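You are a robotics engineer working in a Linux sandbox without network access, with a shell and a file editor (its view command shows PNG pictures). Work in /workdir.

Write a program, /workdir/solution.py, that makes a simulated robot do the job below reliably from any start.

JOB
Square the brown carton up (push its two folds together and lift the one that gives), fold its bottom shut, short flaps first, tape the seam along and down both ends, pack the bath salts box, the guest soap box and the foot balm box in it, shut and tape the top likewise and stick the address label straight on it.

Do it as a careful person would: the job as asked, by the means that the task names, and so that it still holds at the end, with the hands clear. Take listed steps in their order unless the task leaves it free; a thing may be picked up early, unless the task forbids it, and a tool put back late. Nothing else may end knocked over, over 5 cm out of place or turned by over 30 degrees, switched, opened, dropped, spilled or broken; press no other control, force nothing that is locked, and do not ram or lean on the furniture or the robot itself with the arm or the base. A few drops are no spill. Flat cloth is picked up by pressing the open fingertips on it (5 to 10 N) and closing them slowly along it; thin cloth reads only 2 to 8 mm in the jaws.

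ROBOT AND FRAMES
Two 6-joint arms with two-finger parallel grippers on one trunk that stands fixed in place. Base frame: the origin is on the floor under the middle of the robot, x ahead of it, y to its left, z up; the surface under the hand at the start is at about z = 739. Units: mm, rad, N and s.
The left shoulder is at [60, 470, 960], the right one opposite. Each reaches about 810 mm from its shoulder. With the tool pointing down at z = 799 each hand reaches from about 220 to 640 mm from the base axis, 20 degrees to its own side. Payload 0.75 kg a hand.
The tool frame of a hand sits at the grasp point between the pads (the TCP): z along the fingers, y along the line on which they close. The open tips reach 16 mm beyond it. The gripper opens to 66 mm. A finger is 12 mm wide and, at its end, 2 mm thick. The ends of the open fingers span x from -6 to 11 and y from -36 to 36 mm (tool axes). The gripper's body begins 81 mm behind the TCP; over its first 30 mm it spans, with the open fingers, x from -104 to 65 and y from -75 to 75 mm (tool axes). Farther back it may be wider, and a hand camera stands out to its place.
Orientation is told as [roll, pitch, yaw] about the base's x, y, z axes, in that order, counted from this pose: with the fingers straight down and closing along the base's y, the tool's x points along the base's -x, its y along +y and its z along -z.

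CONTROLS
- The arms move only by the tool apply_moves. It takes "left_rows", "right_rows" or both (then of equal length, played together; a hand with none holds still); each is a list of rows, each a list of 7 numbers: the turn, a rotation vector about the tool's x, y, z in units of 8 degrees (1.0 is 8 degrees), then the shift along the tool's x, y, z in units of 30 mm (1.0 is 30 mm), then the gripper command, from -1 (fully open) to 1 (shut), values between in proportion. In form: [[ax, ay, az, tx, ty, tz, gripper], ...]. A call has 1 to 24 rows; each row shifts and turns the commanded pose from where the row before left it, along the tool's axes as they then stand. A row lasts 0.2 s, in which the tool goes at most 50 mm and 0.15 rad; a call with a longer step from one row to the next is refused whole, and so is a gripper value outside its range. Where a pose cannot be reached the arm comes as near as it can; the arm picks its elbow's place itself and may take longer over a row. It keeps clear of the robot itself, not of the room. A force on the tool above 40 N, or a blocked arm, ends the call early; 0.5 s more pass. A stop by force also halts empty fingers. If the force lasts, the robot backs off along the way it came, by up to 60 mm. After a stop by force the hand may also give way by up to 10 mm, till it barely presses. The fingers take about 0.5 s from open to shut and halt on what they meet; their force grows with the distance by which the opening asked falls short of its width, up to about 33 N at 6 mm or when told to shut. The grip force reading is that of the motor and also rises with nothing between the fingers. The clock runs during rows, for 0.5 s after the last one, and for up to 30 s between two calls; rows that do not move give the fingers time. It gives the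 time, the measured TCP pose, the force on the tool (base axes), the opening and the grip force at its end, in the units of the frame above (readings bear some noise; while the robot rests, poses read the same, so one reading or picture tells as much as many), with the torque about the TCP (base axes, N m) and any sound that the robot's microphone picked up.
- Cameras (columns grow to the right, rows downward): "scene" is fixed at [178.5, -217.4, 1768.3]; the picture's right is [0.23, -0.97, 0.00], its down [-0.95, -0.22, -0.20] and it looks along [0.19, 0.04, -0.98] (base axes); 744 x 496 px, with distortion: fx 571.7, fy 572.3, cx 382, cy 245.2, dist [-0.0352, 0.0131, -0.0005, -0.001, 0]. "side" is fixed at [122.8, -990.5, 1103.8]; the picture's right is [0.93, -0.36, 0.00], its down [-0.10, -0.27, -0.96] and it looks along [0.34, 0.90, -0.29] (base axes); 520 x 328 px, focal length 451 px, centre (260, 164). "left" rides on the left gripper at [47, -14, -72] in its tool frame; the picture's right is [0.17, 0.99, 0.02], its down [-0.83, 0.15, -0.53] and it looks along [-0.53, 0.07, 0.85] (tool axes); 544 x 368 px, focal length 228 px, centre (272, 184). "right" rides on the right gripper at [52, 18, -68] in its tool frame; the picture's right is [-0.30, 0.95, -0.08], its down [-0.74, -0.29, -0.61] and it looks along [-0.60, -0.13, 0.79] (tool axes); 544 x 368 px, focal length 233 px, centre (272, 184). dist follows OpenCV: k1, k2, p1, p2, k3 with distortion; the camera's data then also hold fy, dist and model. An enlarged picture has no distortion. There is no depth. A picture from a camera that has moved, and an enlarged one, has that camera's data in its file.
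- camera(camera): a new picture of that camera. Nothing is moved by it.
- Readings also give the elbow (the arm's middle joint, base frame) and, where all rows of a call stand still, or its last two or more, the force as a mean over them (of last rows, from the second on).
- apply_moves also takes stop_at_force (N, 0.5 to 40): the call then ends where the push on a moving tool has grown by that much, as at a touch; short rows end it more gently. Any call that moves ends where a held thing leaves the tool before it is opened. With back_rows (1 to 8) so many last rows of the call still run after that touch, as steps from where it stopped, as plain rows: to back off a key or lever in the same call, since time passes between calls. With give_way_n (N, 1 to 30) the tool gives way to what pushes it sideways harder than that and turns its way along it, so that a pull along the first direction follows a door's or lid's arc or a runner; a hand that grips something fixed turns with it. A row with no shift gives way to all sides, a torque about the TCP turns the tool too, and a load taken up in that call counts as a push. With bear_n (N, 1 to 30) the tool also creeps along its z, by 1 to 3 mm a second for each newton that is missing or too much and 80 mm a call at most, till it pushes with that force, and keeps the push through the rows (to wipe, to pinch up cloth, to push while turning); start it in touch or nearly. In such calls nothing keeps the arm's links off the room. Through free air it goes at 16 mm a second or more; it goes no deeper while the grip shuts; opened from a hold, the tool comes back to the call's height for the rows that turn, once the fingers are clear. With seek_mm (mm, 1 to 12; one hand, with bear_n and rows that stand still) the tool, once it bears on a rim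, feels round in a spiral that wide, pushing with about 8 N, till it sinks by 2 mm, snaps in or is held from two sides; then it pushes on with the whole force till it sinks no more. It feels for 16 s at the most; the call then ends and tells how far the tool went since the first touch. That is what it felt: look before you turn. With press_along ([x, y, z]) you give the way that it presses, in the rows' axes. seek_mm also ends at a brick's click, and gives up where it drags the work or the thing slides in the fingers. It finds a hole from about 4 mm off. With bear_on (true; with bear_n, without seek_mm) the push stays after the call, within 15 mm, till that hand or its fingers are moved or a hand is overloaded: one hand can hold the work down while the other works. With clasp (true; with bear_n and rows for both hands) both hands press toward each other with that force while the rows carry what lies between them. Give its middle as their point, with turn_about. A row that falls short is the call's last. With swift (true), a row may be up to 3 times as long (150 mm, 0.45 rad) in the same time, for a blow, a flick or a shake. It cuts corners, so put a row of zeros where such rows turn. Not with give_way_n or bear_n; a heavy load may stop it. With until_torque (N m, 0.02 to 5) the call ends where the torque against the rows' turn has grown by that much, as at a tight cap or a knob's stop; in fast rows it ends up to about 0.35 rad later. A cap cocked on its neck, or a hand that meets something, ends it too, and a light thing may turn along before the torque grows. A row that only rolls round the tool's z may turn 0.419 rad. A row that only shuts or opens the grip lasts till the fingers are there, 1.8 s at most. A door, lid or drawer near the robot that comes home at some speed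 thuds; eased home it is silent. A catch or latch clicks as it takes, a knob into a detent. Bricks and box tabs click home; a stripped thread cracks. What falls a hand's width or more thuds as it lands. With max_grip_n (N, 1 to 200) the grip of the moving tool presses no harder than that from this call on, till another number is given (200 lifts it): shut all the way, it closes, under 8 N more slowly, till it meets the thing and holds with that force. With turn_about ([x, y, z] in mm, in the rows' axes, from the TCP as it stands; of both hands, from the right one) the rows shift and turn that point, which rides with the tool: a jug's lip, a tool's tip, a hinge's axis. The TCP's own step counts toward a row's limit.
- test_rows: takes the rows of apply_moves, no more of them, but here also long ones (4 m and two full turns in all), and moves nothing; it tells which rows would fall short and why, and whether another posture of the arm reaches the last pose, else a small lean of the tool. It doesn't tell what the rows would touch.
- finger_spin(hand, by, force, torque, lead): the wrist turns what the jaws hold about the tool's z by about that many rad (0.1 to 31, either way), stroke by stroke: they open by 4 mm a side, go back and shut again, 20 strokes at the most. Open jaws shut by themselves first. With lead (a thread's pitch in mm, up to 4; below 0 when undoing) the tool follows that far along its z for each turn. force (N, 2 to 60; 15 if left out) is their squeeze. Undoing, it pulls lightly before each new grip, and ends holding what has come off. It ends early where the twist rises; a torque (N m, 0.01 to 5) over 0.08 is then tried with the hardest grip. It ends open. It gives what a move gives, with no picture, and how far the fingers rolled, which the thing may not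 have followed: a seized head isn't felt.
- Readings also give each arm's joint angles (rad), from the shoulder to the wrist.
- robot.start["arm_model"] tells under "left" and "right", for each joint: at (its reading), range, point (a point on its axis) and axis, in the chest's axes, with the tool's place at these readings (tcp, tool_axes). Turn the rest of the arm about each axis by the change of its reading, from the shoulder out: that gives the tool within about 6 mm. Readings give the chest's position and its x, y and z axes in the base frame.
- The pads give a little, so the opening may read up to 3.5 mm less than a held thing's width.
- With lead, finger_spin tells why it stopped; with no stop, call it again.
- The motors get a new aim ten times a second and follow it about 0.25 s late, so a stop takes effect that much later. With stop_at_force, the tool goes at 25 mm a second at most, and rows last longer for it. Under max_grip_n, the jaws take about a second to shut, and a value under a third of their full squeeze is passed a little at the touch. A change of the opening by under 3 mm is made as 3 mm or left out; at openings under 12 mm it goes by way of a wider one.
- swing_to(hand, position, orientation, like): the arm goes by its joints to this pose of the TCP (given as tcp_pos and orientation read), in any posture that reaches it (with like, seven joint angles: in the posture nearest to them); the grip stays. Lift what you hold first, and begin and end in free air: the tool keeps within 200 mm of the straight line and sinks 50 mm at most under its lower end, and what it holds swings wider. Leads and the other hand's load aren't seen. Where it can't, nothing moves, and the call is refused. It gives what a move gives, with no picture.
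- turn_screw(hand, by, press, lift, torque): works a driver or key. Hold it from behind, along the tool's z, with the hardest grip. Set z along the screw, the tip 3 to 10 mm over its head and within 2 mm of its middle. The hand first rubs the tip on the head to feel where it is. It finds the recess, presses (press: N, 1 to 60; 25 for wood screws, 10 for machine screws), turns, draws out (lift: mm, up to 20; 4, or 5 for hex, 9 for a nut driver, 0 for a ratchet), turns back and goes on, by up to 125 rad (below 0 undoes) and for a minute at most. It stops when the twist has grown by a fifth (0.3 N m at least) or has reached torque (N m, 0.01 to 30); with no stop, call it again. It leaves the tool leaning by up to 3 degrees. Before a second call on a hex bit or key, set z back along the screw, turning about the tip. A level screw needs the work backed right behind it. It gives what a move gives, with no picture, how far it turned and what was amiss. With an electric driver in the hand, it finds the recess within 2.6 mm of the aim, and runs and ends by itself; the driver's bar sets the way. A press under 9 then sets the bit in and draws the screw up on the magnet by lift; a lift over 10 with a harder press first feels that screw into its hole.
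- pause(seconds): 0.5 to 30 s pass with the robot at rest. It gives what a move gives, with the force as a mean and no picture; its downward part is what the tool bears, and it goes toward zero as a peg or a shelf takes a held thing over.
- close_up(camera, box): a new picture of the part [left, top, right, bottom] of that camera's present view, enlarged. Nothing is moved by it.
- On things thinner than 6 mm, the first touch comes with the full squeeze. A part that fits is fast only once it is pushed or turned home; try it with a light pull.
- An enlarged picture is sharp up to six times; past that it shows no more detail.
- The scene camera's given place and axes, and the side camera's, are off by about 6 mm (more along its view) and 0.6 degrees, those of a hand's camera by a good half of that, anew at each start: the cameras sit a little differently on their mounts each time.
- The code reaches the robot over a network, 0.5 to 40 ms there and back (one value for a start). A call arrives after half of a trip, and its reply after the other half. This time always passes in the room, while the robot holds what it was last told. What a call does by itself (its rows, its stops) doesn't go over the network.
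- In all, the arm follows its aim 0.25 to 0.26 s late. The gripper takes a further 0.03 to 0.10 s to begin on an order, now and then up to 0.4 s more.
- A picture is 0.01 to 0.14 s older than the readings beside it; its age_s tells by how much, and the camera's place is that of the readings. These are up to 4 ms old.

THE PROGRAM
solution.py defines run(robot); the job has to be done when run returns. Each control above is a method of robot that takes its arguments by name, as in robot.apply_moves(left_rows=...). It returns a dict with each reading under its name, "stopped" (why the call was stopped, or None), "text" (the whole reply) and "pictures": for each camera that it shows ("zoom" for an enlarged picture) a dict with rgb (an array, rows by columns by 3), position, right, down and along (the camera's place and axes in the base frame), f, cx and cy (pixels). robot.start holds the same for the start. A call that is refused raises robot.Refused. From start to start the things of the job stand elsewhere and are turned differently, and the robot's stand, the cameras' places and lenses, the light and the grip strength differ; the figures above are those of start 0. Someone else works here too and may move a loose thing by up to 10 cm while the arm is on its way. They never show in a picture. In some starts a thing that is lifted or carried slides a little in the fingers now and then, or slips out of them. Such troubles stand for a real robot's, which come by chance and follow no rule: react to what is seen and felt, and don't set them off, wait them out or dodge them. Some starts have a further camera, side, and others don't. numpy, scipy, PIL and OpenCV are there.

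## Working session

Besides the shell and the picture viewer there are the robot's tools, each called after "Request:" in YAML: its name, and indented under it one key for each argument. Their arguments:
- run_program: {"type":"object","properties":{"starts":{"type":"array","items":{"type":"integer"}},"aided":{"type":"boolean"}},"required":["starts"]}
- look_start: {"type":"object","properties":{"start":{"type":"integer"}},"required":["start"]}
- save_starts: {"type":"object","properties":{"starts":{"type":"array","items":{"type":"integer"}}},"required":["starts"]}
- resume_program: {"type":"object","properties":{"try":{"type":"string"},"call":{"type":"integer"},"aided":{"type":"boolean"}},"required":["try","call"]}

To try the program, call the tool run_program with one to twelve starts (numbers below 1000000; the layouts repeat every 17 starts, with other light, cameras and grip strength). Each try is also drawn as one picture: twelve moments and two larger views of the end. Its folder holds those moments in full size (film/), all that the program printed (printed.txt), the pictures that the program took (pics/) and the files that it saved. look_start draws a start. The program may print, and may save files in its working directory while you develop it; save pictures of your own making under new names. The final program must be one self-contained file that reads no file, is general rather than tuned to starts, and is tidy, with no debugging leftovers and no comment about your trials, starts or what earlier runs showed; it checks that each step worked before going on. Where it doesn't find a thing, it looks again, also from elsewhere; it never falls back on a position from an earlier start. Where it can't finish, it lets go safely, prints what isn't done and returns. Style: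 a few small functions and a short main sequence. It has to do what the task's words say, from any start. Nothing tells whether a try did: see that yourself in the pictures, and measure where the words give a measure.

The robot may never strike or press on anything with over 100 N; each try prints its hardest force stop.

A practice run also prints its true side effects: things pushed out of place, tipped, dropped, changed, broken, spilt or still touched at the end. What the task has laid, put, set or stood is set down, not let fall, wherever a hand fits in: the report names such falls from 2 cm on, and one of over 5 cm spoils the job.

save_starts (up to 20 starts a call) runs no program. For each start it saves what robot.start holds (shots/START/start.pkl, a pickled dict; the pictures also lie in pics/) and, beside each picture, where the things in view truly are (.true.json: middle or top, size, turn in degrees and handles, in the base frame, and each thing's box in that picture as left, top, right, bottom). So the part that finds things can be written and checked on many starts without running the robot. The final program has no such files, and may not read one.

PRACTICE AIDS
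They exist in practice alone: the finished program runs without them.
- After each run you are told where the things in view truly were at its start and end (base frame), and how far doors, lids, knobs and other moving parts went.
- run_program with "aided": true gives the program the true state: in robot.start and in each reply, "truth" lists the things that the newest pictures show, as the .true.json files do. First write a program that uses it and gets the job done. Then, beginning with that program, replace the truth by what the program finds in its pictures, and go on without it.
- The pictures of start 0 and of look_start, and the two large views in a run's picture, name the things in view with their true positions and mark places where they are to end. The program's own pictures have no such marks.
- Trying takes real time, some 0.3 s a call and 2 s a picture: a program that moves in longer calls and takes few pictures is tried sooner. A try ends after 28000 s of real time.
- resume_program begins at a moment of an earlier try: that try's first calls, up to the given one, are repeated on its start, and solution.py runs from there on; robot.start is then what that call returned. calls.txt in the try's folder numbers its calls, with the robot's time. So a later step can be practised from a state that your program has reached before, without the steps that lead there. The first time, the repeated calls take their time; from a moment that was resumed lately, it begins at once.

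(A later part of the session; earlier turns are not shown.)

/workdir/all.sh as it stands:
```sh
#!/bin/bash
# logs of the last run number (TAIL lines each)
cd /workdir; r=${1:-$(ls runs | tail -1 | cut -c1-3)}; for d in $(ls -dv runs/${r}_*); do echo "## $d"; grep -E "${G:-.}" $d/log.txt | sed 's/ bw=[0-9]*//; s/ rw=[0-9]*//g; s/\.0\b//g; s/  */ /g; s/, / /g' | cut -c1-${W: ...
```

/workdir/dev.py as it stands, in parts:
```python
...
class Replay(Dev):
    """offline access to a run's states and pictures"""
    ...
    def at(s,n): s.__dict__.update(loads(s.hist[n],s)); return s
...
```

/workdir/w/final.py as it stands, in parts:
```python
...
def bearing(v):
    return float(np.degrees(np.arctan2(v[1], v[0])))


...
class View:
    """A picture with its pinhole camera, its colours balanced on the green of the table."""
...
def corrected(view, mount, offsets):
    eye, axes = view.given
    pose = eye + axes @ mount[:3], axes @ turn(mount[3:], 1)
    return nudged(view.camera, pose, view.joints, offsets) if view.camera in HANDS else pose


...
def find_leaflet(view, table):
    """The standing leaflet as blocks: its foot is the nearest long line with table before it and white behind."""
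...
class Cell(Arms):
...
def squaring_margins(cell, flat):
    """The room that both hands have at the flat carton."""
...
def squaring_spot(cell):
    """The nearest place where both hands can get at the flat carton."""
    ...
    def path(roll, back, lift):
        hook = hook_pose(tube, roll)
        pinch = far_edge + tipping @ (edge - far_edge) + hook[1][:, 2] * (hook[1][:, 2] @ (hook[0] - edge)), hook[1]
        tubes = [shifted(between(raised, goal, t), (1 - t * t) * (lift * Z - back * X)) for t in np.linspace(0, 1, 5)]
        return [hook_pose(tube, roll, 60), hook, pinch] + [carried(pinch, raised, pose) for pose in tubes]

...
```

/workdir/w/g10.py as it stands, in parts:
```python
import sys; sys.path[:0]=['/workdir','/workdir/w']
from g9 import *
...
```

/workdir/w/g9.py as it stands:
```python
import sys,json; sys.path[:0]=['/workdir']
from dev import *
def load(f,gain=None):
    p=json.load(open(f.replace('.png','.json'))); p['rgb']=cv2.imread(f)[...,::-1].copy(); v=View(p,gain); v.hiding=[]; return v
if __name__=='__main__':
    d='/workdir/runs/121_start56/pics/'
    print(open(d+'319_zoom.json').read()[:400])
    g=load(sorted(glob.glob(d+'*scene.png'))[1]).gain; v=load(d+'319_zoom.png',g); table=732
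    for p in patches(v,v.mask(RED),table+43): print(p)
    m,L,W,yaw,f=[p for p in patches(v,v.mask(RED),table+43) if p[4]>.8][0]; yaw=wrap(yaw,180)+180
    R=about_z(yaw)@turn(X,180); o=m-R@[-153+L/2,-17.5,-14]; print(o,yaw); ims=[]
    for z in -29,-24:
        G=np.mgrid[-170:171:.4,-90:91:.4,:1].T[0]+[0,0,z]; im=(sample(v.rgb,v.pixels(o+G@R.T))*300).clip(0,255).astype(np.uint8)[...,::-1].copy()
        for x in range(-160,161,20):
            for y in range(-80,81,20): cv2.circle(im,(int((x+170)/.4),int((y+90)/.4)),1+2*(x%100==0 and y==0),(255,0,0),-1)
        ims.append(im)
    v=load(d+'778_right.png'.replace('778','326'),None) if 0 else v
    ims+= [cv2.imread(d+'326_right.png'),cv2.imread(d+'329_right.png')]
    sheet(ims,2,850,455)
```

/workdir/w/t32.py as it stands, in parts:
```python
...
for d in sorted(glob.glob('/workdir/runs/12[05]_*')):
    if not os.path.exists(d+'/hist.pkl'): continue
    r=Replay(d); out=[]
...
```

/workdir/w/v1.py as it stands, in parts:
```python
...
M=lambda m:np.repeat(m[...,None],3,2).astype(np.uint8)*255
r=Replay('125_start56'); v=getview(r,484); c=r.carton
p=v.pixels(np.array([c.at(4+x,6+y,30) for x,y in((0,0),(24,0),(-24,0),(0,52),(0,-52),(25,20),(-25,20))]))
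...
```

```bash
cd /workdir; G='== done [7]|Failed|Error|NoRoom|Unseen|MISHAP|force on|label lies|thud|gun fell|shown' TAIL=12 W=190 ./all.sh 127 | sed 's/np.float64//g'
```

```text
## runs/127_start74
[296] shown [(1) (1) (1)]
[609] shown [(1) (1) (1)]
[643] label lies [ 0.6 -0.9 0. ] -0.7
[644] == done 7 return_gun 
## runs/127_start76
[301] shown [(1) (1) (1)]
[315] STOP ['stopped in row 2 (left hand): the force on the tool passed its limit at 40 N (the readings are from after the stop); the commanded pose is now the measured one']
[383] MISHAP pack_box dev.Mishap: a thing slipped out of the fingers ['pack_box' 'pick_box' 'move' 'move' 'play']
[605] shown [(1) (1) (1)]
[639] label lies [-2. -2.3 0. ] -0.5
[640] == done 7 return_gun 
## runs/127_start84
[306] shown [(1) (1) (1)]
[587] shown [(1) (1) (1)]
[621] label lies [-2.2 1.8 0. ] 0.1
[622] == done 7 return_gun 
## runs/127_start85
[303] shown [(1) (1) (1)]
[423] MISHAP pack_box dev.Mishap: a thing slipped out of the fingers ['pack_box' 'pick_box' 'move' 'move' 'play']
[639] shown [(1) (1) (1)]
[672] label lies [ 0.1 -3.2 0. ] 0
[673] == done 7 return_gun 
## runs/127_start86
[309] shown [(1) (1) (1)]
[613] shown [(1) (1) (1)]
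[646] label lies [ 3.2 -1.9 0. ] -0.4
[647] == done 7 return_gun 
## runs/127_start87
[328] shown [(1) (1) (1)]
[636] shown [(1) (1) (1)]
[671] label lies [-1.7 1.2 0. ] -0.2
[672] == done 7 return_gun 
## runs/127_start88
[292] shown [(1) (1) (1)]
[401] STOP ['heard: thud' 'stopped in row 4 (left hand): the held thing left the tool; the commanded pose is now the measured one']
[401] MISHAP move_box dev.Mishap: a thing slipped out of the fingers ['move_box' 'reach' 'play']
[404] STOP ["stopped in row 5 (left hand): the force on the tool changed by as much as was asked; the commanded pose now lies on the row's line as far along as the tool got"]
[417] MISHAP move_box dev.Mishap: a thing slipped out of the fingers ['move_box' 'pick_box' 'move' 'move' 'play']
[606] shown [(1) (1) (1)]
[640] label lies [-5.3 0.5 0. ] -0.4
[641] == done 7 return_gun 
## runs/127_start89
[304] shown [(1) (1) (1)]
[533] MISHAP shut_and_tape dev.Mishap: a thing slipped out of the fingers ['shut_and_tape' 'tape_seam' 'fetch_gun' 'pick_gun' 'lift_gun' 'move' 'move' 'play']
[603] shown [(1) (1) (1)]
[638] label lies [-1.1 1.8 0. ] 0.1
[639] == done 7 return_gun 
## runs/127_start90
[106] STOP ['stopped in row 2 (right hand): the force on the tool passed its limit at 40 N (the readings are from after the stop); the commanded pose is now the measured one']
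[106] MISHAP square_up dev.Mishap: an arm was stopped on its way ['square_up' 'lift_fold' 'slide_flat' 'shove' 'arrive']
 raise Failed("the flat carton would not slide")
dev.Failed: the flat carton would not slide
## runs/127_start91
[263] STOP ['heard: thud' 'stopped in row 8 (right hand): the held thing left the tool; the commanded pose is now the measured one']
[271] MISHAP shut_and_tape dev.Mishap: the tape gun slipped out of the fingers ['shut_and_tape' 'tape_seam' 'withdraw_gun']
[286] gun fell [ 692.9 -599.8 776.8] [ 0. 0. -1.] -162.1
 raise NoRoom(f"there is no room to {what}")
dev.NoRoom: there is no room to grasp the tape gun
## runs/127_start92
[308] shown [(0.6666666666666666) (0.4) (1)]
[308] MISHAP shut_and_tape dev.Mishap: the tape does not cover the seam and both ends ['shut_and_tape']
[382] shown [(1) (1) (1)]
[508] STOP ['stopped in row 1 (right hand): the force on the tool passed its limit at 40 N (the readings are from after the stop); the commanded pose is now the measured one']
[515] MISHAP pack_box dev.Mishap: the bath salts box has got out of reach ['pack_box' 'pick_box' 'plan']
[727] shown [(0.9523809523809523) (0) (1)]
[727] MISHAP shut_and_tape dev.Mishap: the tape does not cover the seam and both ends ['shut_and_tape']
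[798] shown [(1) (1) (1)]
[832] label lies [-0.7 -0.6 0. ] -0.6
[833] == done 7 return_gun 
## runs/127_start93
[452] shown [(1) (1) (0.4)]
[452] MISHAP shut_and_tape dev.Mishap: the tape does not cover the seam and both ends ['shut_and_tape']
[521] shown [(1) (1) (0.4)]
[521] MISHAP shut_and_tape dev.Mishap: the tape does not cover the seam and both ends ['shut_and_tape']
[594] shown [(1) (1) (1)]
[641] MISHAP pack_box dev.Mishap: a thing slipped out of the fingers ['pack_box' 'pick_box' 'move' 'move' 'play']
[894] shown [(1) (1) (1)]
[929] label lies [-0.1 -3.8 0. ] -0.5
[930] == done 7 return_gun 
```

```bash
cd /workdir && tail -60 runs/127_start90/log.txt | cut -c1-220; echo ------; tail -25 runs/127_start91/log.txt | cut -c1-220
```

```text
[72] shoved [ 470 -280 -115] [ 481.1 -169.  -104.2] [ 510.6 -151.4 -110.5] bw=178 lw=2 rw=2 | [ 515. -150.  736. -110.    0.]
[80] shove [-145. -146.    4.] [-0.  13.3  0. ]
[81] shoved [ 470 -280 -115] [ 520.1 -155.  -113. ] [ 513.7 -153.5 -111.8] bw=178 lw=2 rw=2 | [ 518. -152.  736. -112.    0.]
[88] shove [-145. -146.    4.] [-0.  10.9  0. ]
[89] shoved [ 470 -280 -115] [ 521.4 -156.6 -113.9] [ 514.8 -154.1 -112.2] bw=178 lw=2 rw=2 |
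[93] shove [-145. -146.    4.] [ 0. 10.  0.]
[94] shoved [ 470 -280 -115] [ 521.8 -157.1 -114.1] [ 514.9 -154.2 -112.2] bw=178 lw=2 rw=2 |
[98] shove [-145. -146.    4.] [0.  9.9 0. ]
[99] shoved [ 470 -280 -115] [ 521.9 -157.1 -114.1] [ 514.9 -154.2 -112.2] bw=178 lw=2 rw=2 |
[103] shove [-145. -146.    4.] [-0.   9.9  0. ]
[104] shoved [ 470 -280 -115] [ 521.9 -157.1 -114.1] [ 516.6 -155.7 -112.8] bw=178 lw=2 rw=2 | [ 521. -154.  736. -113.    0.]
[106] STOP ['stopped in row 2 (right hand): the force on the tool passed its limit at 40 N (the readings are from after the stop); the commanded pose is now the measured one']
[106] MISHAP square_up dev.Mishap: an arm was stopped on its way ['square_up', 'lift_fold', 'slide_flat', 'shove', 'arrive']
[122] shove [-145. -146.    4.] [-0.   8.3  0. ]
[123] shoved [ 470 -280 -115] [ 522.5 -158.2 -114.4] [ 520.  -159.3 -114.1] bw=178 lw=2 rw=2 | [ 525. -158.  736. -114.    0.]
[127] shove [-145. -146.    4.] [-0.   4.9  0. ]
[128] shoved [ 470 -280 -115] [ 523.4 -160.8 -115. ] [ 520.1 -159.5 -114.2] bw=178 lw=2 rw=2 |
[131] shove [-145. -146.    4.] [-0.   4.8  0. ]
[132] shoved [ 470 -280 -115] [ 523.4 -161.  -115.1] [ 520.1 -159.5 -114.2] bw=178 lw=2 rw=2 |
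[135] shove [-145. -146.    4.] [-0.   4.8  0. ]
[136] shoved [ 470 -280 -115] [ 523.5 -161.  -115.1] [ 520.1 -159.5 -114.2] bw=178 lw=2 rw=2 |
[139] shove [-145. -146.    4.] [-0.   4.8  0. ]
[140] shoved [ 470 -280 -115] [ 523.5 -161.  -115.1] [ 520.1 -159.5 -114.2] bw=178 lw=2 rw=2 |
[143] shove [-145. -146.    4.] [0.  4.8 0. ]
[144] shoved [ 470 -280 -115] [ 523.5 -161.  -115.1] [ 520.1 -159.5 -114.2] bw=178 lw=2 rw=2 |
[151] shove [-145. -146.    4.] [-0.   4.8  0. ]
[152] shoved [ 470 -280 -115] [ 523.5 -161.  -115.1] [ 520.1 -159.4 -114.2] bw=178 lw=2 rw=2 |
[156] shove [-145. -146.    4.] [-0.   4.8  0. ]
[157] shoved [ 470 -280 -115] [ 523.4 -161.  -115.1] [ 520.1 -159.5 -114.2] bw=178 lw=2 rw=2 |
[163] shove [-145. -146.    4.] [-0.   4.8  0. ]
[164] shoved [ 470 -280 -115] [ 523.5 -161.  -115.1] [ 520.1 -159.5 -114.2] bw=178 lw=2 rw=2 |
[167] shove [-145. -146.    4.] [-0.   4.8  0. ]
[168] shoved [ 470 -280 -115] [ 523.5 -161.  -115.1] [ 520.1 -159.5 -114.2] bw=178 lw=2 rw=2 |
[174] shove [-145. -146.    4.] [0.  4.8 0. ]
[175] shoved [ 470 -280 -115] [ 523.5 -161.  -115.1] [ 520.1 -159.4 -114.2] bw=178 lw=2 rw=2 |
[180] shove [-145. -146.    4.] [-0.   4.8  0. ]
[181] shoved [ 470 -280 -115] [ 523.4 -161.  -115.1] [ 520.1 -159.5 -114.2] bw=178 lw=2 rw=2 |
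[181] ost recent call last):
  File "/workdir/dev.py", line 78, in run
    try: body(b)
         ~~~~^^^
  File "solution.py", line 3, in body
    def body(b): steps(b)
                 ~~~~~^^^
  File "/workdir/dev.py", line 85, in steps
    for i in range(max(first,b.n>0),last): STEPS[i](b); b.park(); b.say('== done',i,STEPS[i].__name__,np.r_[b.workplace.middle[:2],b.workplace.yaw] if i in(1,3) else '')
                                           ~~~~~~~~^^^
  File "/workdir/src/e_cell.py", line 135, in repeated
    return step(cell, *arguments)
  File "/workdir/src/g_square.py", line 283, in square_up
    lift_fold(cell)
    ~~~~~~~~~^^^^^^
  File "/workdir/src/g_square.py", line 188, in lift_fold
    slide_flat(cell)
    ~~~~~~~~~~^^^^^^
  File "/workdir/src/g_square.py", line 124, in slide_flat
    raise Failed("the flat carton would not slide")
dev.Failed: the flat carton would not slide

[181] END t 291.1 real 292.6
------
[285] seen [ 403.5 -163.   -52.    88.8   74.    90.    68.    90. ] [71.8] [ 400.5 -170.   873.5] btf=2 |
[285] held [-0.7 -4.6  0.4] btf=2 |
[286] gun fell [ 692.9 -599.8  776.8] [ 0.  0. -1.] -162.1
[286] ain.py", line 8, in shut_and_tape
    tape_seam(cell)
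    ~~~~~~~~~^^^^^^
  File "/workdir/src/i_tape.py", line 267, in tape_seam
    fetch_gun(cell)
    ~~~~~~~~~^^^^^^
  File "/workdir/src/i_tape.py", line 257, in fetch_gun
    pick_gun(cell)
    ~~~~~~~~^^^^^^
  File "/workdir/src/i_tape.py", line 83, in pick_gun
    right_gun(cell)
    ~~~~~~~~~^^^^^^
  File "/workdir/src/i_tape.py", line 67, in right_gun
    path = plan_lift(cell, (middle + R @ (2 * HANDLE * Y), R @ turn(X, 180)), 85, roll=0)
  File "/workdir/src/i_tape.py", line 36, in plan_lift
    return best((gun_lift(gun, tilt, twist, roll, slid) for tilt in (0, 10, 20, 28, 36, -12, -24, -36, -48) for twist in (0, 7, -7, 14, -14)),
                margins, 8, "grasp the tape gun")
  File "/workdir/src/e_cell.py", line 22, in best
    raise NoRoom(f"there is no room to {what}")
dev.NoRoom: there is no room to grasp the tape gun

[286] END t 572.3 real 662.9
```

```bash
cd /workdir && head -30 runs/127_start90/log.txt | cut -c1-220; python3 - <<'E'
import glob,os
print([int(f[-8:-4]) for f in sorted(glob.glob('runs/127_start90/p0*.pkl'))][:45])
E
```

```text
[48] == done 0 survey 
[51] gun (array([-1.5, -1.9,  0. ]), np.float64(-0.36998059191766397)) [89.4]
[71] shove [165. 146.   4.] [ -0. -80.   0.]
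[72] shoved [ 470 -280 -115] [ 481.1 -169.  -104.2] [ 510.6 -151.4 -110.5] bw=178 lw=2 rw=2 | [ 515. -150.  736. -110.    0.]
[80] shove [-145. -146.    4.] [-0.  13.3  0. ]
[81] shoved [ 470 -280 -115] [ 520.1 -155.  -113. ] [ 513.7 -153.5 -111.8] bw=178 lw=2 rw=2 | [ 518. -152.  736. -112.    0.]
[88] shove [-145. -146.    4.] [-0.  10.9  0. ]
[89] shoved [ 470 -280 -115] [ 521.4 -156.6 -113.9] [ 514.8 -154.1 -112.2] bw=178 lw=2 rw=2 |
[93] shove [-145. -146.    4.] [ 0. 10.  0.]
[94] shoved [ 470 -280 -115] [ 521.8 -157.1 -114.1] [ 514.9 -154.2 -112.2] bw=178 lw=2 rw=2 |
[98] shove [-145. -146.    4.] [0.  9.9 0. ]
[99] shoved [ 470 -280 -115] [ 521.9 -157.1 -114.1] [ 514.9 -154.2 -112.2] bw=178 lw=2 rw=2 |
[103] shove [-145. -146.    4.] [-0.   9.9  0. ]
[104] shoved [ 470 -280 -115] [ 521.9 -157.1 -114.1] [ 516.6 -155.7 -112.8] bw=178 lw=2 rw=2 | [ 521. -154.  736. -113.    0.]
[106] STOP ['stopped in row 2 (right hand): the force on the tool passed its limit at 40 N (the readings are from after the stop); the commanded pose is now the measured one']
[106] MISHAP square_up dev.Mishap: an arm was stopped on its way ['square_up', 'lift_fold', 'slide_flat', 'shove', 'arrive']
[122] shove [-145. -146.    4.] [-0.   8.3  0. ]
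[123] shoved [ 470 -280 -115] [ 522.5 -158.2 -114.4] [ 520.  -159.3 -114.1] bw=178 lw=2 rw=2 | [ 525. -158.  736. -114.    0.]
[127] shove [-145. -146.    4.] [-0.   4.9  0. ]
[128] shoved [ 470 -280 -115] [ 523.4 -160.8 -115. ] [ 520.1 -159.5 -114.2] bw=178 lw=2 rw=2 |
[131] shove [-145. -146.    4.] [-0.   4.8  0. ]
[132] shoved [ 470 -280 -115] [ 523.4 -161.  -115.1] [ 520.1 -159.5 -114.2] bw=178 lw=2 rw=2 |
[135] shove [-145. -146.    4.] [-0.   4.8  0. ]
[136] shoved [ 470 -280 -115] [ 523.5 -161.  -115.1] [ 520.1 -159.5 -114.2] bw=178 lw=2 rw=2 |
[139] shove [-145. -146.    4.] [-0.   4.8  0. ]
[140] shoved [ 470 -280 -115] [ 523.5 -161.  -115.1] [ 520.1 -159.5 -114.2] bw=178 lw=2 rw=2 |
[143] shove [-145. -146.    4.] [0.  4.8 0. ]
[144] shoved [ 470 -280 -115] [ 523.5 -161.  -115.1] [ 520.1 -159.5 -114.2] bw=178 lw=2 rw=2 |
[151] shove [-145. -146.    4.] [-0.   4.8  0. ]
[152] shoved [ 470 -280 -115] [ 523.5 -161.  -115.1] [ 520.1 -159.4 -114.2] bw=178 lw=2 rw=2 |
[4, 5, 6, 8, 10, 12, 14, 16, 18, 22, 24, 27, 29, 31, 34, 36, 38, 40, 42, 44, 45, 46, 47, 48, 51, 72, 81, 89, 94, 99, 104, 123, 128, 132, 136, 140, 144, 152, 157, 164, 168, 175, 181]
```

View /workdir/runs/127_start90/film.png

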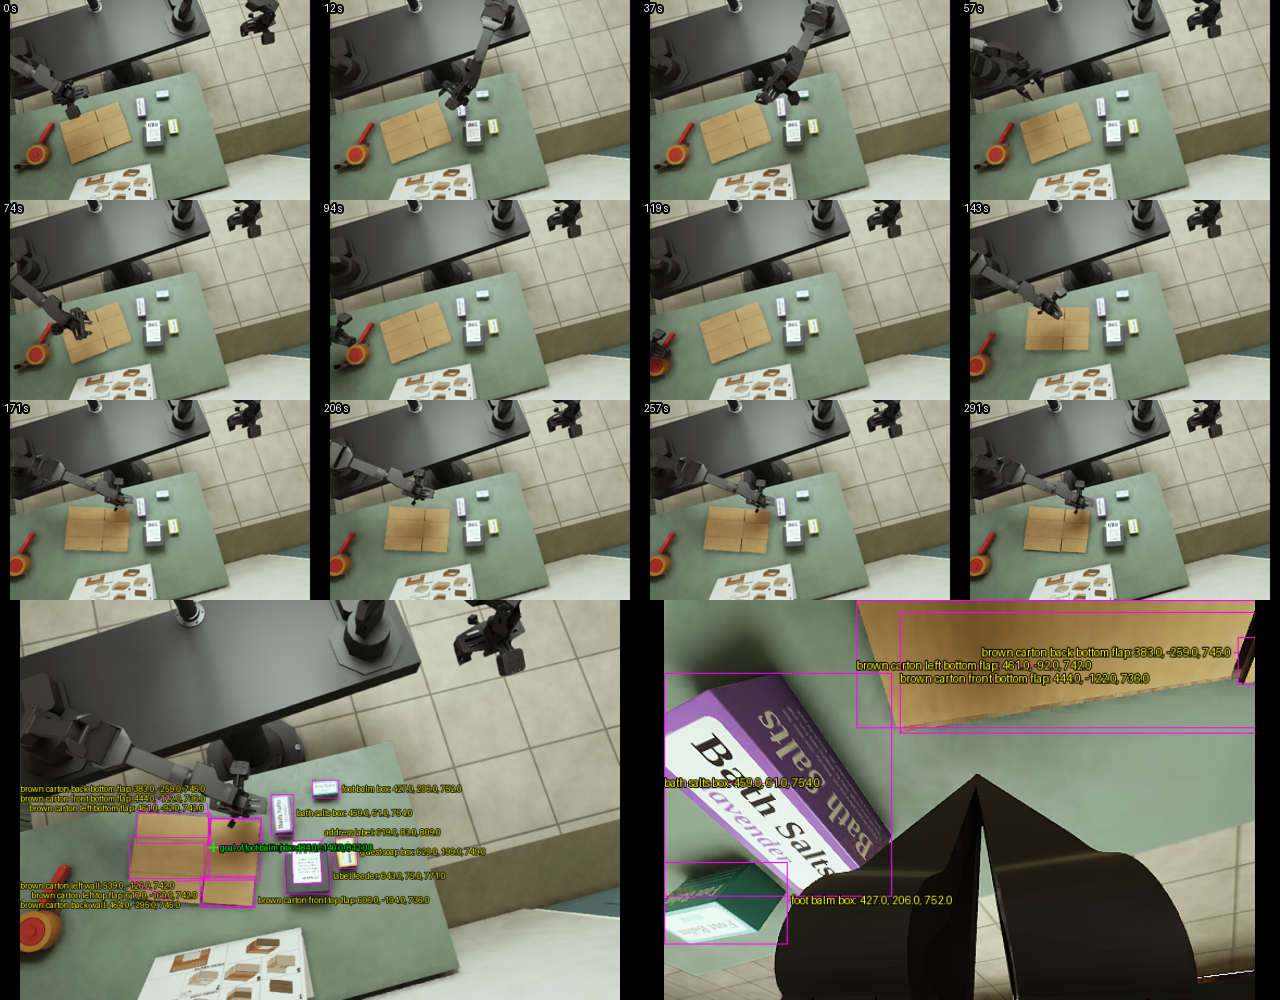

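```bash
cd /workdir && grep -h "shoved" runs/12[05]_*/log.txt runs/127_*/log.txt | grep -v "470 -280" | cut -c1-110 | head -40; cat > w/t33.py <<'E'
import sys; sys.path[:0]=['/workdir']
from dev import *
for d in '127_start90','125_start56':
    r=Replay(d); n=[int(l[1:l.index(']')]) for l in open(r.d+'/log.txt') if 'done 0' in l][0]; r.at(n)
    print(d,r.flat,r.edges,r.table); print([(b[0],bearing(b[1][:,0]),b[2]) for b in r.solids['leaflet']])
    print(np.array(list(squaring_margins(r,r.flat))), squaring_spot(r))
    for f in (480,-180,-90),(470,-200,-95),(460,-200,-90),(470,-230,-100),(470,-280,-115): print(f,np.array(list(squaring_margins(r,np.array(f)))))
E
python3 w/t33.py
```

```text
[87] shoved [ 490 -160 -105] [ 458.2 -201.9 -124.2] [ 449.6 -206.6 -121.5] bw=178 lw=2 | [ 455. -205.  735. -1
[106] shoved [ 490 -180 -120] [ 472.5 -169.3 -121.5] [ 469.9 -172.6 -121.4] bw=178 lw=2 | [ 476. -171.  735. -
[111] shoved [ 490 -180 -120] [ 488.6 -184.1 -120.8] [ 489.2 -183.5 -121. ] bw=178 lw=2 | [ 493. -180.  735. -
[68] shoved [ 500 -230 -125] [ 346.8 -192.5 -101.5] [ 345.6 -197.2 -101.7] bw=178 rw=2 | [ 346. -200.  732. -1
[73] shoved [ 480 -230 -130] [ 405.  -212.2 -117. ] [ 394.3 -230.8 -119. ] bw=178 lw=2 rw=2 | [ 396. -234.  73
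[78] shoved [ 500 -230 -125] [ 468.  -272.3 -126.8] [ 461.1 -271.9 -121. ] bw=178 lw=2 rw=2 | [ 462. -275.  73
[82] shoved [ 480 -230 -130] [ 494.2 -236.8 -128.9] [ 511.4 -247.1 -127.7] bw=178 rw=2 | [ 512. -251.  732. -1
[86] shoved [ 480 -230 -130] [ 482.2 -224.5 -128.6] [ 485.4 -223.7 -128.7] bw=178 lw=2 rw=2 | [ 486. -227.  73
[70] shoved [ 460 -120  -90] [ 445.6 -124.1  -84.5] [443.9 -97.7 -82.6] bw=178 lw=2 rw=2 | [ 440. -101.  735. 
[77] shoved [ 460 -100  -85] [459.3 -95.7 -84.1] [449.8 -96.5 -83.8] bw=178 lw=2 rw=2 | [ 446. -100.  735.  -8
[93] shoved [ 480 -170 -105] [ 513.  -193.2 -104.8] [ 483.6 -188.9 -105.8] bw=178 lw=2 |
[76] shoved [ 470 -140  -95] [ 451.2 -212.7 -108.6] [ 444.4 -220.8 -106. ] bw=178 lw=2 | [ 447. -223.  732. -1
[96] shoved [ 480 -160 -105] [ 463.2 -155.2 -106. ] [ 463.8 -160.9 -106.5] bw=178 lw=2 | [ 466. -163.  732. -1
[101] shoved [ 480 -160 -105] [ 475.9 -164.5 -104. ] [ 473.2 -160.  -105. ] bw=178 lw=2 | [ 475. -162.  732. -
[56] shoved [ 460 -140  -90] [ 429.2 -139.6  -88. ] [ 398.6 -143.2  -85.8] bw=178 lw=2 rw=2 | [ 391. -143.  74
[62] shoved [ 460 -140  -90] [ 461.6 -139.   -91.7] [ 453.5 -149.   -90.9] bw=178 lw=2 rw=2 | [ 445. -149.  74
[85] shoved [ 460 -130  -90] [ 442.6 -198.5  -69. ] [ 449.1 -214.9  -67.4] bw=178 lw=2 | [ 449. -215.  741.  -
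[90] shoved [ 460 -130  -90] [ 445.  -157.9  -81.4] [ 481.7 -148.   -82.3] bw=178 lw=2 | [ 483. -148.  741.  -
[87] shoved [ 460 -120  -80] [ 456.  -105.9  -79. ] [ 450.2 -105.9  -80.1] bw=178 lw=2 rw=2 | [ 449. -106.  73
[82] shoved [ 490 -160 -105] [ 458.2 -201.5 -124.3] [ 449.  -208.8 -122.1] bw=178 lw=2 rw=2 | [ 457. -208.  73
[103] shoved [ 490 -180 -120] [ 468.8 -167.9 -118.4] [ 462.7 -170.2 -119.8] bw=178 lw=2 rw=2 | [ 469. -169.  7
[108] shoved [ 490 -180 -120] [ 486.3 -183.7 -119.1] [ 480.5 -181.6 -119.4] bw=178 lw=2 rw=2 | [ 487. -180.  7
[66] shoved [ 460 -130  -80] [ 470.8 -140.1  -76.4] [ 464.3 -148.7  -75.7] bw=178 lw=2 rw=2 | [ 466. -145.  74
[72] shoved [ 460 -130  -80] [ 465.5 -129.2  -80.3] [ 470.7 -132.2  -78.2] bw=178 rw=2 | [ 473. -128.  742.  -
[71] shoved [ 460 -130  -95] [ 428.  -139.5  -88.2] [ 395.5 -140.8  -86.2] bw=178 lw=2 rw=2 | [ 389. -141.  74
[78] shoved [ 460 -130  -90] [ 453.2 -136.9  -84.7] [ 450.  -137.4  -85.8] bw=178 lw=2 rw=2 | [ 443. -137.  74
[83] shoved [ 460 -140  -90] [ 443.  -199.3  -69.1] [ 446.  -211.7  -71. ] bw=178 lw=2 | [ 447. -211.  741.  -
[87] shoved [ 460 -140  -90] [ 445.4 -154.5  -84.9] [ 474.1 -147.6  -82.4] bw=178 lw=2 | [ 475. -147.  741.  -
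[83] shoved [ 460 -120  -80] [ 456.  -105.4  -79. ] [ 451.5 -104.6  -79.5] bw=178 lw=2 rw=2 | [ 451. -105.  73
[83] shoved [ 490 -160 -105] [ 459.3 -201.3 -124.2] [ 449.8 -211.2 -122.3] bw=178 lw=2 | [ 455. -210.  735. -1
[101] shoved [ 490 -180 -120] [ 470.6 -168.9 -118.5] [ 467.  -170.8 -118. ] bw=178 lw=2 | [ 472. -170.  735. -
[105] shoved [ 490 -180 -120] [ 489.2 -182.7 -120.3] [ 483.8 -181.6 -121.2] bw=178 lw=2 | [ 489. -180.  735. -
[66] shoved [ 460 -130  -80] [ 470.6 -138.8  -76.2] [ 468.4 -146.9  -75.8] bw=178 lw=2 rw=2 | [ 468. -145.  74
[70] shoved [ 470 -130  -80] [ 469.5 -129.8  -79.8] [ 473.7 -135.   -81.4] bw=178 rw=2 | [ 476. -132.  742.  -
[82] shoved [ 490 -180 -120] [ 496.8 -174.2 -121. ] [ 496.2 -161.9 -118.4] bw=178 lw=2 rw=2 | [ 492. -160.  74
[81] shoved [ 460 -130  -90] [ 437.1 -131.6  -88.3] [ 444.9 -134.9  -90.7] bw=178 lw=2 rw=2 | [ 442. -133.  73
127_start90 [ 497.6 -166.1  -89. ] [(array([ 1. , -0.1,  0. ]), np.int64(300)), (array([-0.1, -1. ,  0. ]), np.int64(-496))] 733.350137700221
[(array([627.9,   7.8, 777.5]), -14.999999999999998, array([ 96.5, 215. ,  44.2])), (array([627.9,   7.8, 821.7]), -14.999999999999998, array([ 64.5, 215. ,  88.3])), (array([627.9,   7.8, 865.8]), -14.999999999999998, array([ 32.5, 215. , 132.5]))]
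[ 90.1  -6.   36.4  10.1  35.7  58.6 121.8] [ 470 -280 -115]
(480, -180, -90) [ 74.3  -6.   39.4   9.4  38.3  58.6 140.4]
(470, -200, -95) [ 67.9  -6.   22.8   8.7  42.4  58.6 163.7]
(460, -200, -90) [ 56.5  -6.   24.8   6.6  40.   58.6 163.7]
(470, -230, -100) [ 73.5  -6.   13.7   4.2  42.2  58.6 163.7]
(470, -280, -115) [ 91.6  -3.    1.1  -2.5  34.6  58.6 138.2]
125_start56 [ 496.2 -165.   -89. ] [(array([ 1. , -0.1,  0. ]), np.int64(294)), (array([-0.1, -1. ,  0. ]), np.int64(-499))] 728.6714946052381
[(array([ 845.3, -214.9,  772.8]), -9.0, array([ 96.5, 215. ,  44.2])), (array([ 845.3, -214.9,  817. ]), -9.0, array([ 64.5, 215. ,  88.3])), (array([ 845.3, -214.9,  861.2]), -9.0, array([ 32.5, 215. , 132.5]))]
[ 94.6  74.7  37.1   9.8  35.2  58.6 126.4] [ 480 -140  -95]
(480, -180, -90) [ 80.3  95.4  39.4   8.8  37.6  58.6 143.1]
(470, -200, -95) [ 73.9 125.8  22.8   8.1  41.7  58.6 163.7]
(460, -200, -90) [ 62.5 120.3  24.8   6.   39.3  58.6 159.6]
(470, -230, -100) [ 79.5 132.8  12.8   3.6  41.7  58.6 163.7]
(470, -280, -115) [ 97.6  78.   -2.   -3.2  34.1  58.6 136.8]
```

```bash
cd /workdir && grep -v "# DEV" src/c3_find.py
```

```text
# ---------------------------------------------------------------- finding the things

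def patches(view, mask, height, smooth=3):
    """The patches of a mask as rectangles on a level plane, the largest first: middle, length, width, yaw, fill."""
    mask = cv2.morphologyEx(mask.astype(np.uint8), cv2.MORPH_OPEN, np.ones((smooth, smooth)))
    found = []
    for contour in cv2.findContours(mask, cv2.RETR_EXTERNAL, cv2.CHAIN_APPROX_SIMPLE)[0]:
        ground = view.points(contour[:, 0], height)[:, :2].astype(np.float32)
        middle, (a, b), yaw = cv2.minAreaRect(ground)
        if a * b > 150 and 150 < middle[0] < 1000 and abs(middle[1]) < 900:
            found.append((np.r_[middle, height], max(a, b), min(a, b), yaw + 90 * (b > a), cv2.contourArea(ground) / (a * b)))
    return sorted(found, key=lambda p: -p[1] * p[2] * p[4])


def flat_mask(view):
    return view.mask(BROWN[:4] + (0.33,))


def find_flat(view, table):
    """x, y and yaw of the flat carton's lower long wall."""
    for middle, length, width, yaw, fill in patches(view, flat_mask(view), table + 8, 5):
        if abs(length - 370) < 30 and abs(width - 252) < 30 and fill > 0.6:
            def slot(a):
                return sample(view.bright, view.pixels(middle + np.mgrid[-42:-29, -110:111:44, :1].T[0, [0, 5]] @ about_z(a).T)).min(1).sum()
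            yaw = wrap(min(yaw, yaw + 180, key=slot))
            return fit(lambda x: [(view, view.pose, lying(*x[:2], table, x[2]).blocks(), flat_mask(view))],
                       np.r_[(middle - 75 * heading(yaw))[:2], yaw], [20, 20, 5], (12, 6))[0]


BOXES = {"guest soap": ((66, 26, 0.25, 1, 0.25), (80, 52, 30)),
         "bath salts": ((268, 35, 0.22, 1, 0.1), (110, 52, 40)),
         "foot balm": ((181, 22, 0.32, 1, 0.2), (75, 40, 36))}
RED, AMBER, WHITE, GREEN = (0, 17, 0.5, 1, 0.12), (37, 18, 0.3, 1, 0.12), (0, 180, 0, 0.2, 0), (150, 35, 0.09, 0.36, 0.2)


def filled(view, mask, gap_mm):
    """A mask with the gaps up to some width and the holes in it closed."""
    dot = cv2.getStructuringElement(cv2.MORPH_ELLIPSE, (view.span(gap_mm),) * 2)
    return ndimage.binary_fill_holes(cv2.morphologyEx(mask.astype(np.uint8), cv2.MORPH_CLOSE, dot))


def pale(view):
    """Where the picture shows white paper."""
    blue = view.rgb[..., 2]
    small = cv2.resize(blue, None, fx=1 / 8, fy=1 / 8, interpolation=cv2.INTER_AREA)
    around = cv2.resize(ndimage.percentile_filter(small, 55, min(view.span(25), 41)), blue.shape[::-1])
    overexposed = (view.rgb / view.gain).min(-1) > 0.8
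    return (view.vivid < 0.3) & (blue > 1.18 * around) & (overexposed | ~view.mask(GREEN))


def find_box(view, name, floor):
    """A box as a block whose x runs along its top: by the white field in its colour or, on another face, by that alone."""
    colour, size = BOXES[name]
    rated = []
    fields = filled(view, pale(view), 6) & ~((view.vivid > 0.32) & (view.bright > 0.2))
    for middle, length, width, yaw, fill in patches(view, fields, floor + size[2], 5):
        if 0.74 < length / size[0] < 1.16 and 0.6 < width / size[1] < 1.2 and fill > 0.75:
            near = view.pixels(middle + np.mgrid[-1:1:41j, -1:1:41j, :1].T[0] * [length / 2 + 12, width / 2 + 12, 0] @ about_z(yaw).T)
            votes = {other: sample(view.mask(BOXES[other][0]), near).mean() for other in BOXES}
            rated.append((2 * votes[name] - sum(votes.values()), middle, yaw, size))
    faces = [filled(view, view.mask(colour) & (view.vivid > vivid), 6) for vivid in (0, 0.3, 0.4)]
    for middle, length, width, yaw, fill in (patch for mask in faces for patch in patches(view, mask, floor + 30, 5)):
        for sides in np.array(size)[[[0, 1, 2], [0, 2, 1]]]:
            slant = np.abs(about_z(yaw).T @ unit(view.pose[0] - middle)) * sides[2]
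            off = norm([length, width] - sides[:2] - slant[:2])
            rated.append((0.03 - off / 700 - (fill < 0.75), middle, yaw, sides))
    vote, middle, yaw, sides = max(rated, key=lambda r: r[0], default=(0,) * 4)
    return (np.r_[middle[:2], floor + sides[2] / 2], about_z(yaw), np.array(sides) / 2) if vote > 0.01 else None


def hull(shape, pixels):
    return cv2.fillConvexPoly(np.zeros(shape, np.uint8), cv2.convexHull(pixels.astype(np.int32)), 1)


def refind_box(view, name, box, floor):
    """A box that stands about where it stood, with its true size; a part of its outline will do."""
    near = hull(view.hue.shape, view.pixels(corners([(*box[:2], box[2] + [16, 16, 2])])))
    coloured = cv2.morphologyEx(near * view.mask(BOXES[name][0]), cv2.MORPH_OPEN, np.ones((3, 3)))
    if not coloured.any():
        return None
    glare = near * (view.rgb[..., 0] > 0.95 * view.rgb[..., 1]) * (view.bright > 0.9 * np.median(view.bright[coloured > 0]))
    masks = [hull(near.shape, cv2.findNonZero(m)) for m in (coloured, near * ndimage.binary_propagation(coloured, mask=glare))]

    def model(x):
        return np.r_[x[:2], floor + x[3] * box[2][2] + x[4]], about_z(x[2]), x[3] * box[2]

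    x, seen = max((fit(lambda x: [(view, view.pose, [model(x)], mask)], [*box[0][:2], bearing(box[1][:, 0]), scale, 0],
                       [8, 8, 8, 0.05, 3], (16, 7, 3), step=3) for mask in masks for scale in (0.95, 1.05)), key=lambda r: r[1][0])
    return model([*x[:4], 0]) if seen[0] > 0.55 else None


def disc(pose, middle, radius, low, high, count):
    return [block(pose[0] + pose[1] @ middle, pose[1] @ about_z(180 * i / count),
                  *(np.array([radius, radius * np.tan(np.pi / 2 / count), 0]) * s + z * Z for s, z in ((-1, low), (1, high))))
            for i in range(count)]


ROLL, ROLLER = np.array([38, 9, 0]), np.array([142, -51, 0])


def gun_blocks(pose):
    return ([block(*pose, [-153, -29, -14], [-26, -6, 14]), block(*pose, [80, -63, -29], [154, -5, 29])]
            + disc(pose, ROLL, 53, -29, 29, 4))


def refind_gun(view, gun):
    """The tape gun that lies about where it lay, by its red handle and hub."""
    def pose(x):
        return np.r_[x[:2], gun[0][2]], about_z(x[2])

    mask = view.mask(RED)
    x, seen = fit(lambda x: [(view, view.pose, gun_blocks(pose(x))[:1] + disc(pose(x), ROLL, 37, 23, 25, 9), mask)],
                  [*gun[0][:2], bearing(gun[1][:, 0])], [20, 20, 10], (12, 5), step=4)
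    return pose(x) if seen[0] > 0.45 else None


def fit_gun(view, pose, guess, doubt):
    """Fit pose(numbers) to the gun's red and amber parts, some of which its grey side plate hides."""
    mask, arms = view.mask(AMBER) | view.mask(RED), view.hiding

    def scenery(x):
        gun = pose(x)
        view.hiding = arms + [block(*gun, [-30, -62, -30], [150, 35, -26])]
        handle, tape = gun_blocks(gun)[0], block(gun[0] + gun[1] @ ROLLER, gun[1] @ about_z(117), [0, 11, -24], [100, 12, 24])
        return [(view, view.pose, [handle, tape] + disc(gun, ROLL, 53, -24, 24, 9) + disc(gun, ROLLER, 12, -24, 24, 4), mask)]

    x, seen = fit(scenery, guess, doubt, (20, 8, 4))
    view.hiding = arms
    return x, seen[0]


def find_fallen_gun(view, table):
    """The pose of the tape gun if it lies on its other side or stands on edge; its handle is a long red patch."""
    rests = (turn(X, 180), 29), (about_y(-20) @ turn(X, -90), 48), (about_y(-7) @ turn(X, 90), 46)
    rated = [(0.45, None)]
    for middle, length, width, yaw, _ in patches(view, view.mask(RED), table + 30):
        for (attitude, height), end in itertools.product(rests, (0, 180)) if 70 < length < 170 and 15 < width < 50 else ():
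            def pose(x):
                return np.r_[x[:2], table + height], about_z(x[2]) @ attitude

            x, seen = fit_gun(view, pose, [*(middle + about_z(yaw + end) @ attitude @ [95, 18, 0])[:2], yaw + end], [15, 15, 8])
            rated.append((seen, pose(x)))
    return max(rated, key=lambda r: r[0])[1]


def find_gun(view, table):
    """The pose of the tape gun as it lies on its side: x runs from the handle to the roller. The widest red thing is its hub."""
    mask, ground = view.mask(RED), np.mgrid[150:950:2, -950:500:2, :1].T[0] + (table + 53) * Z
    radius = 2 * ndimage.distance_transform_edt(ndimage.binary_fill_holes(sample(mask, view.pixels(ground)) > 0.5))
    hub, handle = ground.reshape(-1, 3)[radius.argmax()], np.mgrid[-150:-30:10, -33:-1:3, :1].T[0]
    gun = max(((hub - R @ ROLL - 24 * Z, R) for R in map(about_z, range(0, 360, 2))),
              key=lambda gun: sample(mask, view.pixels(gun[0] + handle @ gun[1].T)).mean())
    return (radius.max() > 27 and refind_gun(view, gun)) or find_fallen_gun(view, table)


def label_blocks(pose, droop=0):
    """The label; held by one end, it droops."""
    at, blocks = pose[0] - 57 * pose[1][:, 0], []
    for length, share in (24, 0), (20, 0.45), (25, 0.8), (45, 1):
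        R = pose[1] @ about_y(share * droop)
        blocks.append(block(at, R, [0, -38, -0.2], [length, 38, 0.2]))
        at = at + length * R[:, 0]
    return blocks


def refind_label(view, label, droop=0):
    """The label where it about is; a part of its outline will do."""
    mask, height = filled(view, pale(view), 5), label[0][2]
    x, seen = fit(lambda x: [(view, view.pose, label_blocks((np.r_[x[:2], height], about_z(x[2])), droop), mask)],
                  [*label[0][:2], bearing(label[1][:, 0])], [10, 10, 5], (6 + droop / 2, 6, 3), step=3)
    return (np.r_[x[:2], height], about_z(wrap(x[2], 180))) if seen[0] > 0.3 else None


def find_label(view, height, expected=None, droop=0):
    """The pose of the address label at a height: x runs along it, away from the robot. Where it is expected, glare may border on it."""
    for middle, length, width, yaw, fill in patches(view, filled(view, pale(view), 5), height, view.span(16)):
        if 100 - droop < length < 128 and abs(width - 76) < 12 and fill > 0.8:
            label = middle + droop / 2 * heading(wrap(yaw, 180)), about_z(wrap(yaw, 180))
            return refind_label(view, label, droop) or label
    return expected and refind_label(view, expected, droop)


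def find_leaflet(view, table):
    """The standing leaflet as blocks: its foot is the nearest long line with table before it and white behind."""
    green, white, rated = view.mask(GREEN), view.mask(WHITE[:4] + (0.5,)) & ~view.mask(GREEN), []
    for yaw in range(-36, 37, 3):
        grid = np.mgrid[480:900:4, -900:500:10, table:table + 1].T[0] @ about_z(yaw).T
        before, behind = (sample(m, view.pixels(grid + d * heading(yaw))) for m, d in ((green, -8), (white, 8)))
        score = ndimage.uniform_filter1d(before * behind, 42, axis=0, mode="constant") - np.arange(grid.shape[1]) / 400
        rated.append((score.max(), grid.reshape(-1, 3)[score.argmax()], about_z(yaw)))
    score, *foot = max(rated, key=lambda r: r[0])
    return [block(*foot, [d, -215, 0], [193 - d, 215, 2.76 * (d + 32)]) for d in (0, 32, 64) if score > 0.2]


def find_table(view, table):
    """The table's front and left edges, each as its inward direction and its distance: lines with green behind them only."""
    green = view.mask(GREEN)
    bare = ~green & (view.bright > 0.03) & (view.vivid < 0.36)

    def edge(yaw, grid):
        before, behind, beyond = (sample(mask, view.pixels((grid.T[0] + [d, 0, table]) @ about_z(yaw).T))
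                                  for mask, d in ((bare, -6), (green, 6), (green, -20)))
        score = (before * behind - beyond).mean(0)
        return score.max(), yaw, grid[0, score.argmax(), 0, 0]

    front = max(edge(yaw, np.mgrid[120:420:3, -560:400:8, :1]) for yaw in range(-24, 25))
    return [(heading(yaw), distance) for _, yaw, distance in (front, edge(front[1] - 90, np.mgrid[-700:-200:3, 250:750:8, :1]))]
```

```bash
cd /workdir && cat > w/t34.py <<'E'
import sys,json; sys.path[:0]=['/workdir','/workdir/w']
from g9 import *
out={}
for d in sorted(glob.glob('/workdir/runs/1[0-9][0-9]_start*')):
    s=int(d.split('start')[1])
    if s in out: continue
    try:
        if os.path.exists(d+'/hist.pkl'):
            n=[int(l[1:l.index(']')]) for l in open(d+'/log.txt') if 'done 0' in l]
            if not n: continue
            r=Replay(d); p=pickle.load(open(f'{d}/p{r.pics[0]:04d}.pkl','rb')); r.at(n[0]); v=View(p); v.camera='scene'; v.given=v.pose
            out[s]=(p,corrected(v,r.eyes.mount['scene'],None),r.table)
        else:
            f=sorted(glob.glob(d+'/pics/*scene.png'))[1]; p=json.load(open(f.replace('.png','.json'))); p['rgb']=cv2.imread(f)[...,::-1].copy()
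            out[s]=(p,View(p).pose,736)
    except Exception as e: print(d,repr(e)[:80])
pickle.dump(out,open('/workdir/w/wholes.pkl','wb')); print(len(out),sorted(out))
E
python3 w/t34.py; cat > w/t35.py <<'E'
import sys,json; sys.path[:0]=['/workdir','/workdir/w']
from g9 import *
W=pickle.load(open('/workdir/w/wholes.pkl','rb'))
for k in range(17):
    o=[]
    for s in sorted(W):
        if s%17==k:
            p,pose,t=W[s]; v=View(p); v.pose=pose; b=find_leaflet(v,t)
            if b:
                foot=b[0][0]-96.5*b[0][1][:,0]; o.append('%d:(%d,%d,%d)'%(s,foot[0],foot[1],bearing(b[0][1][:,0])))
            else: o.append('%d:-'%s)
    print(k,*o)
E
python3 w/t35.py
```

```text
77 [17, 18, 19, 20, 21, 22, 23, 24, 25, 26, 27, 28, 29, 30, 31, 32, 33, 34, 35, 36, 37, 38, 39, 40, 41, 42, 43, 44, 45, 46, 47, 48, 49, 50, 51, 52, 53, 54, 55, 56, 57, 58, 59, 60, 61, 62, 63, 64, 65, 66, 67, 68, 69, 70, 71, 72, 73, 74, 75, 76, 77, 78, 79, 80, 81, 82, 83, 84, 85, 86, 87, 88, 89, 90, 91, 92, 93]
0 17:(664,-259,9) 34:(668,-258,9) 51:(659,-249,9) 68:(668,-258,9) 85:(668,-258,9)
1 18:(716,-190,0) 35:(712,-190,0) 52:(704,-180,0) 69:(711,-193,3) 86:(707,-193,3)
2 19:(664,-277,-9) 36:(660,-276,-9) 53:(680,-279,-9) 70:(666,-267,-9) 87:(664,-277,-9)
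3 20:(745,-158,12) 37:(741,-159,12) 54:(759,-158,14) 71:(741,-159,12) 88:(745,-158,12)
4 21:(663,-265,-3) 38:(663,-265,-3) 55:(660,-260,0) 72:(655,-254,-3) 89:(663,-265,-3)
5 22:(749,-199,-9) 39:(749,-199,-9) 56:(764,-212,-9) 73:(752,-210,-9) 90:(534,32,-14)
6 23:(774,-131,-6) 40:(773,-141,-6) 57:(780,-152,-6) 74:(776,-151,-6) 91:(773,-141,-6)
7 24:(736,-227,9) 41:(736,-227,9) 58:(734,-222,12) 75:(719,-220,9) 92:(736,-227,9)
8 25:(686,2,12) 42:(676,10,12) 59:(673,4,14) 76:(751,-192,14) 93:(680,11,12)
9 26:(680,-330,-9) 43:(682,-320,-9) 60:(682,-320,-9) 77:(663,-337,-9)
10 27:(695,-336,-3) 44:(691,-336,-3) 61:(704,-350,0) 78:(684,-340,0)
11 28:(637,-406,-18) 45:(637,-406,-18) 62:(630,-415,-18) 79:(648,-410,-18)
12 29:(768,-100,0) 46:(768,-100,0) 63:(772,-100,0) 80:(768,-110,0)
13 30:(730,-257,-14) 47:(730,-257,-14) 64:(734,-258,-14) 81:(736,-248,-12)
14 31:(707,-327,18) 48:(764,-306,21) 65:(703,-328,18) 82:(719,-312,21)
15 32:(660,-232,-21) 49:(656,-230,-21) 66:(660,-232,-21) 83:(672,-247,-21)
16 33:(710,-127,-3) 50:(714,-127,-3) 67:(718,-127,-3) 84:(710,-127,-3)
```

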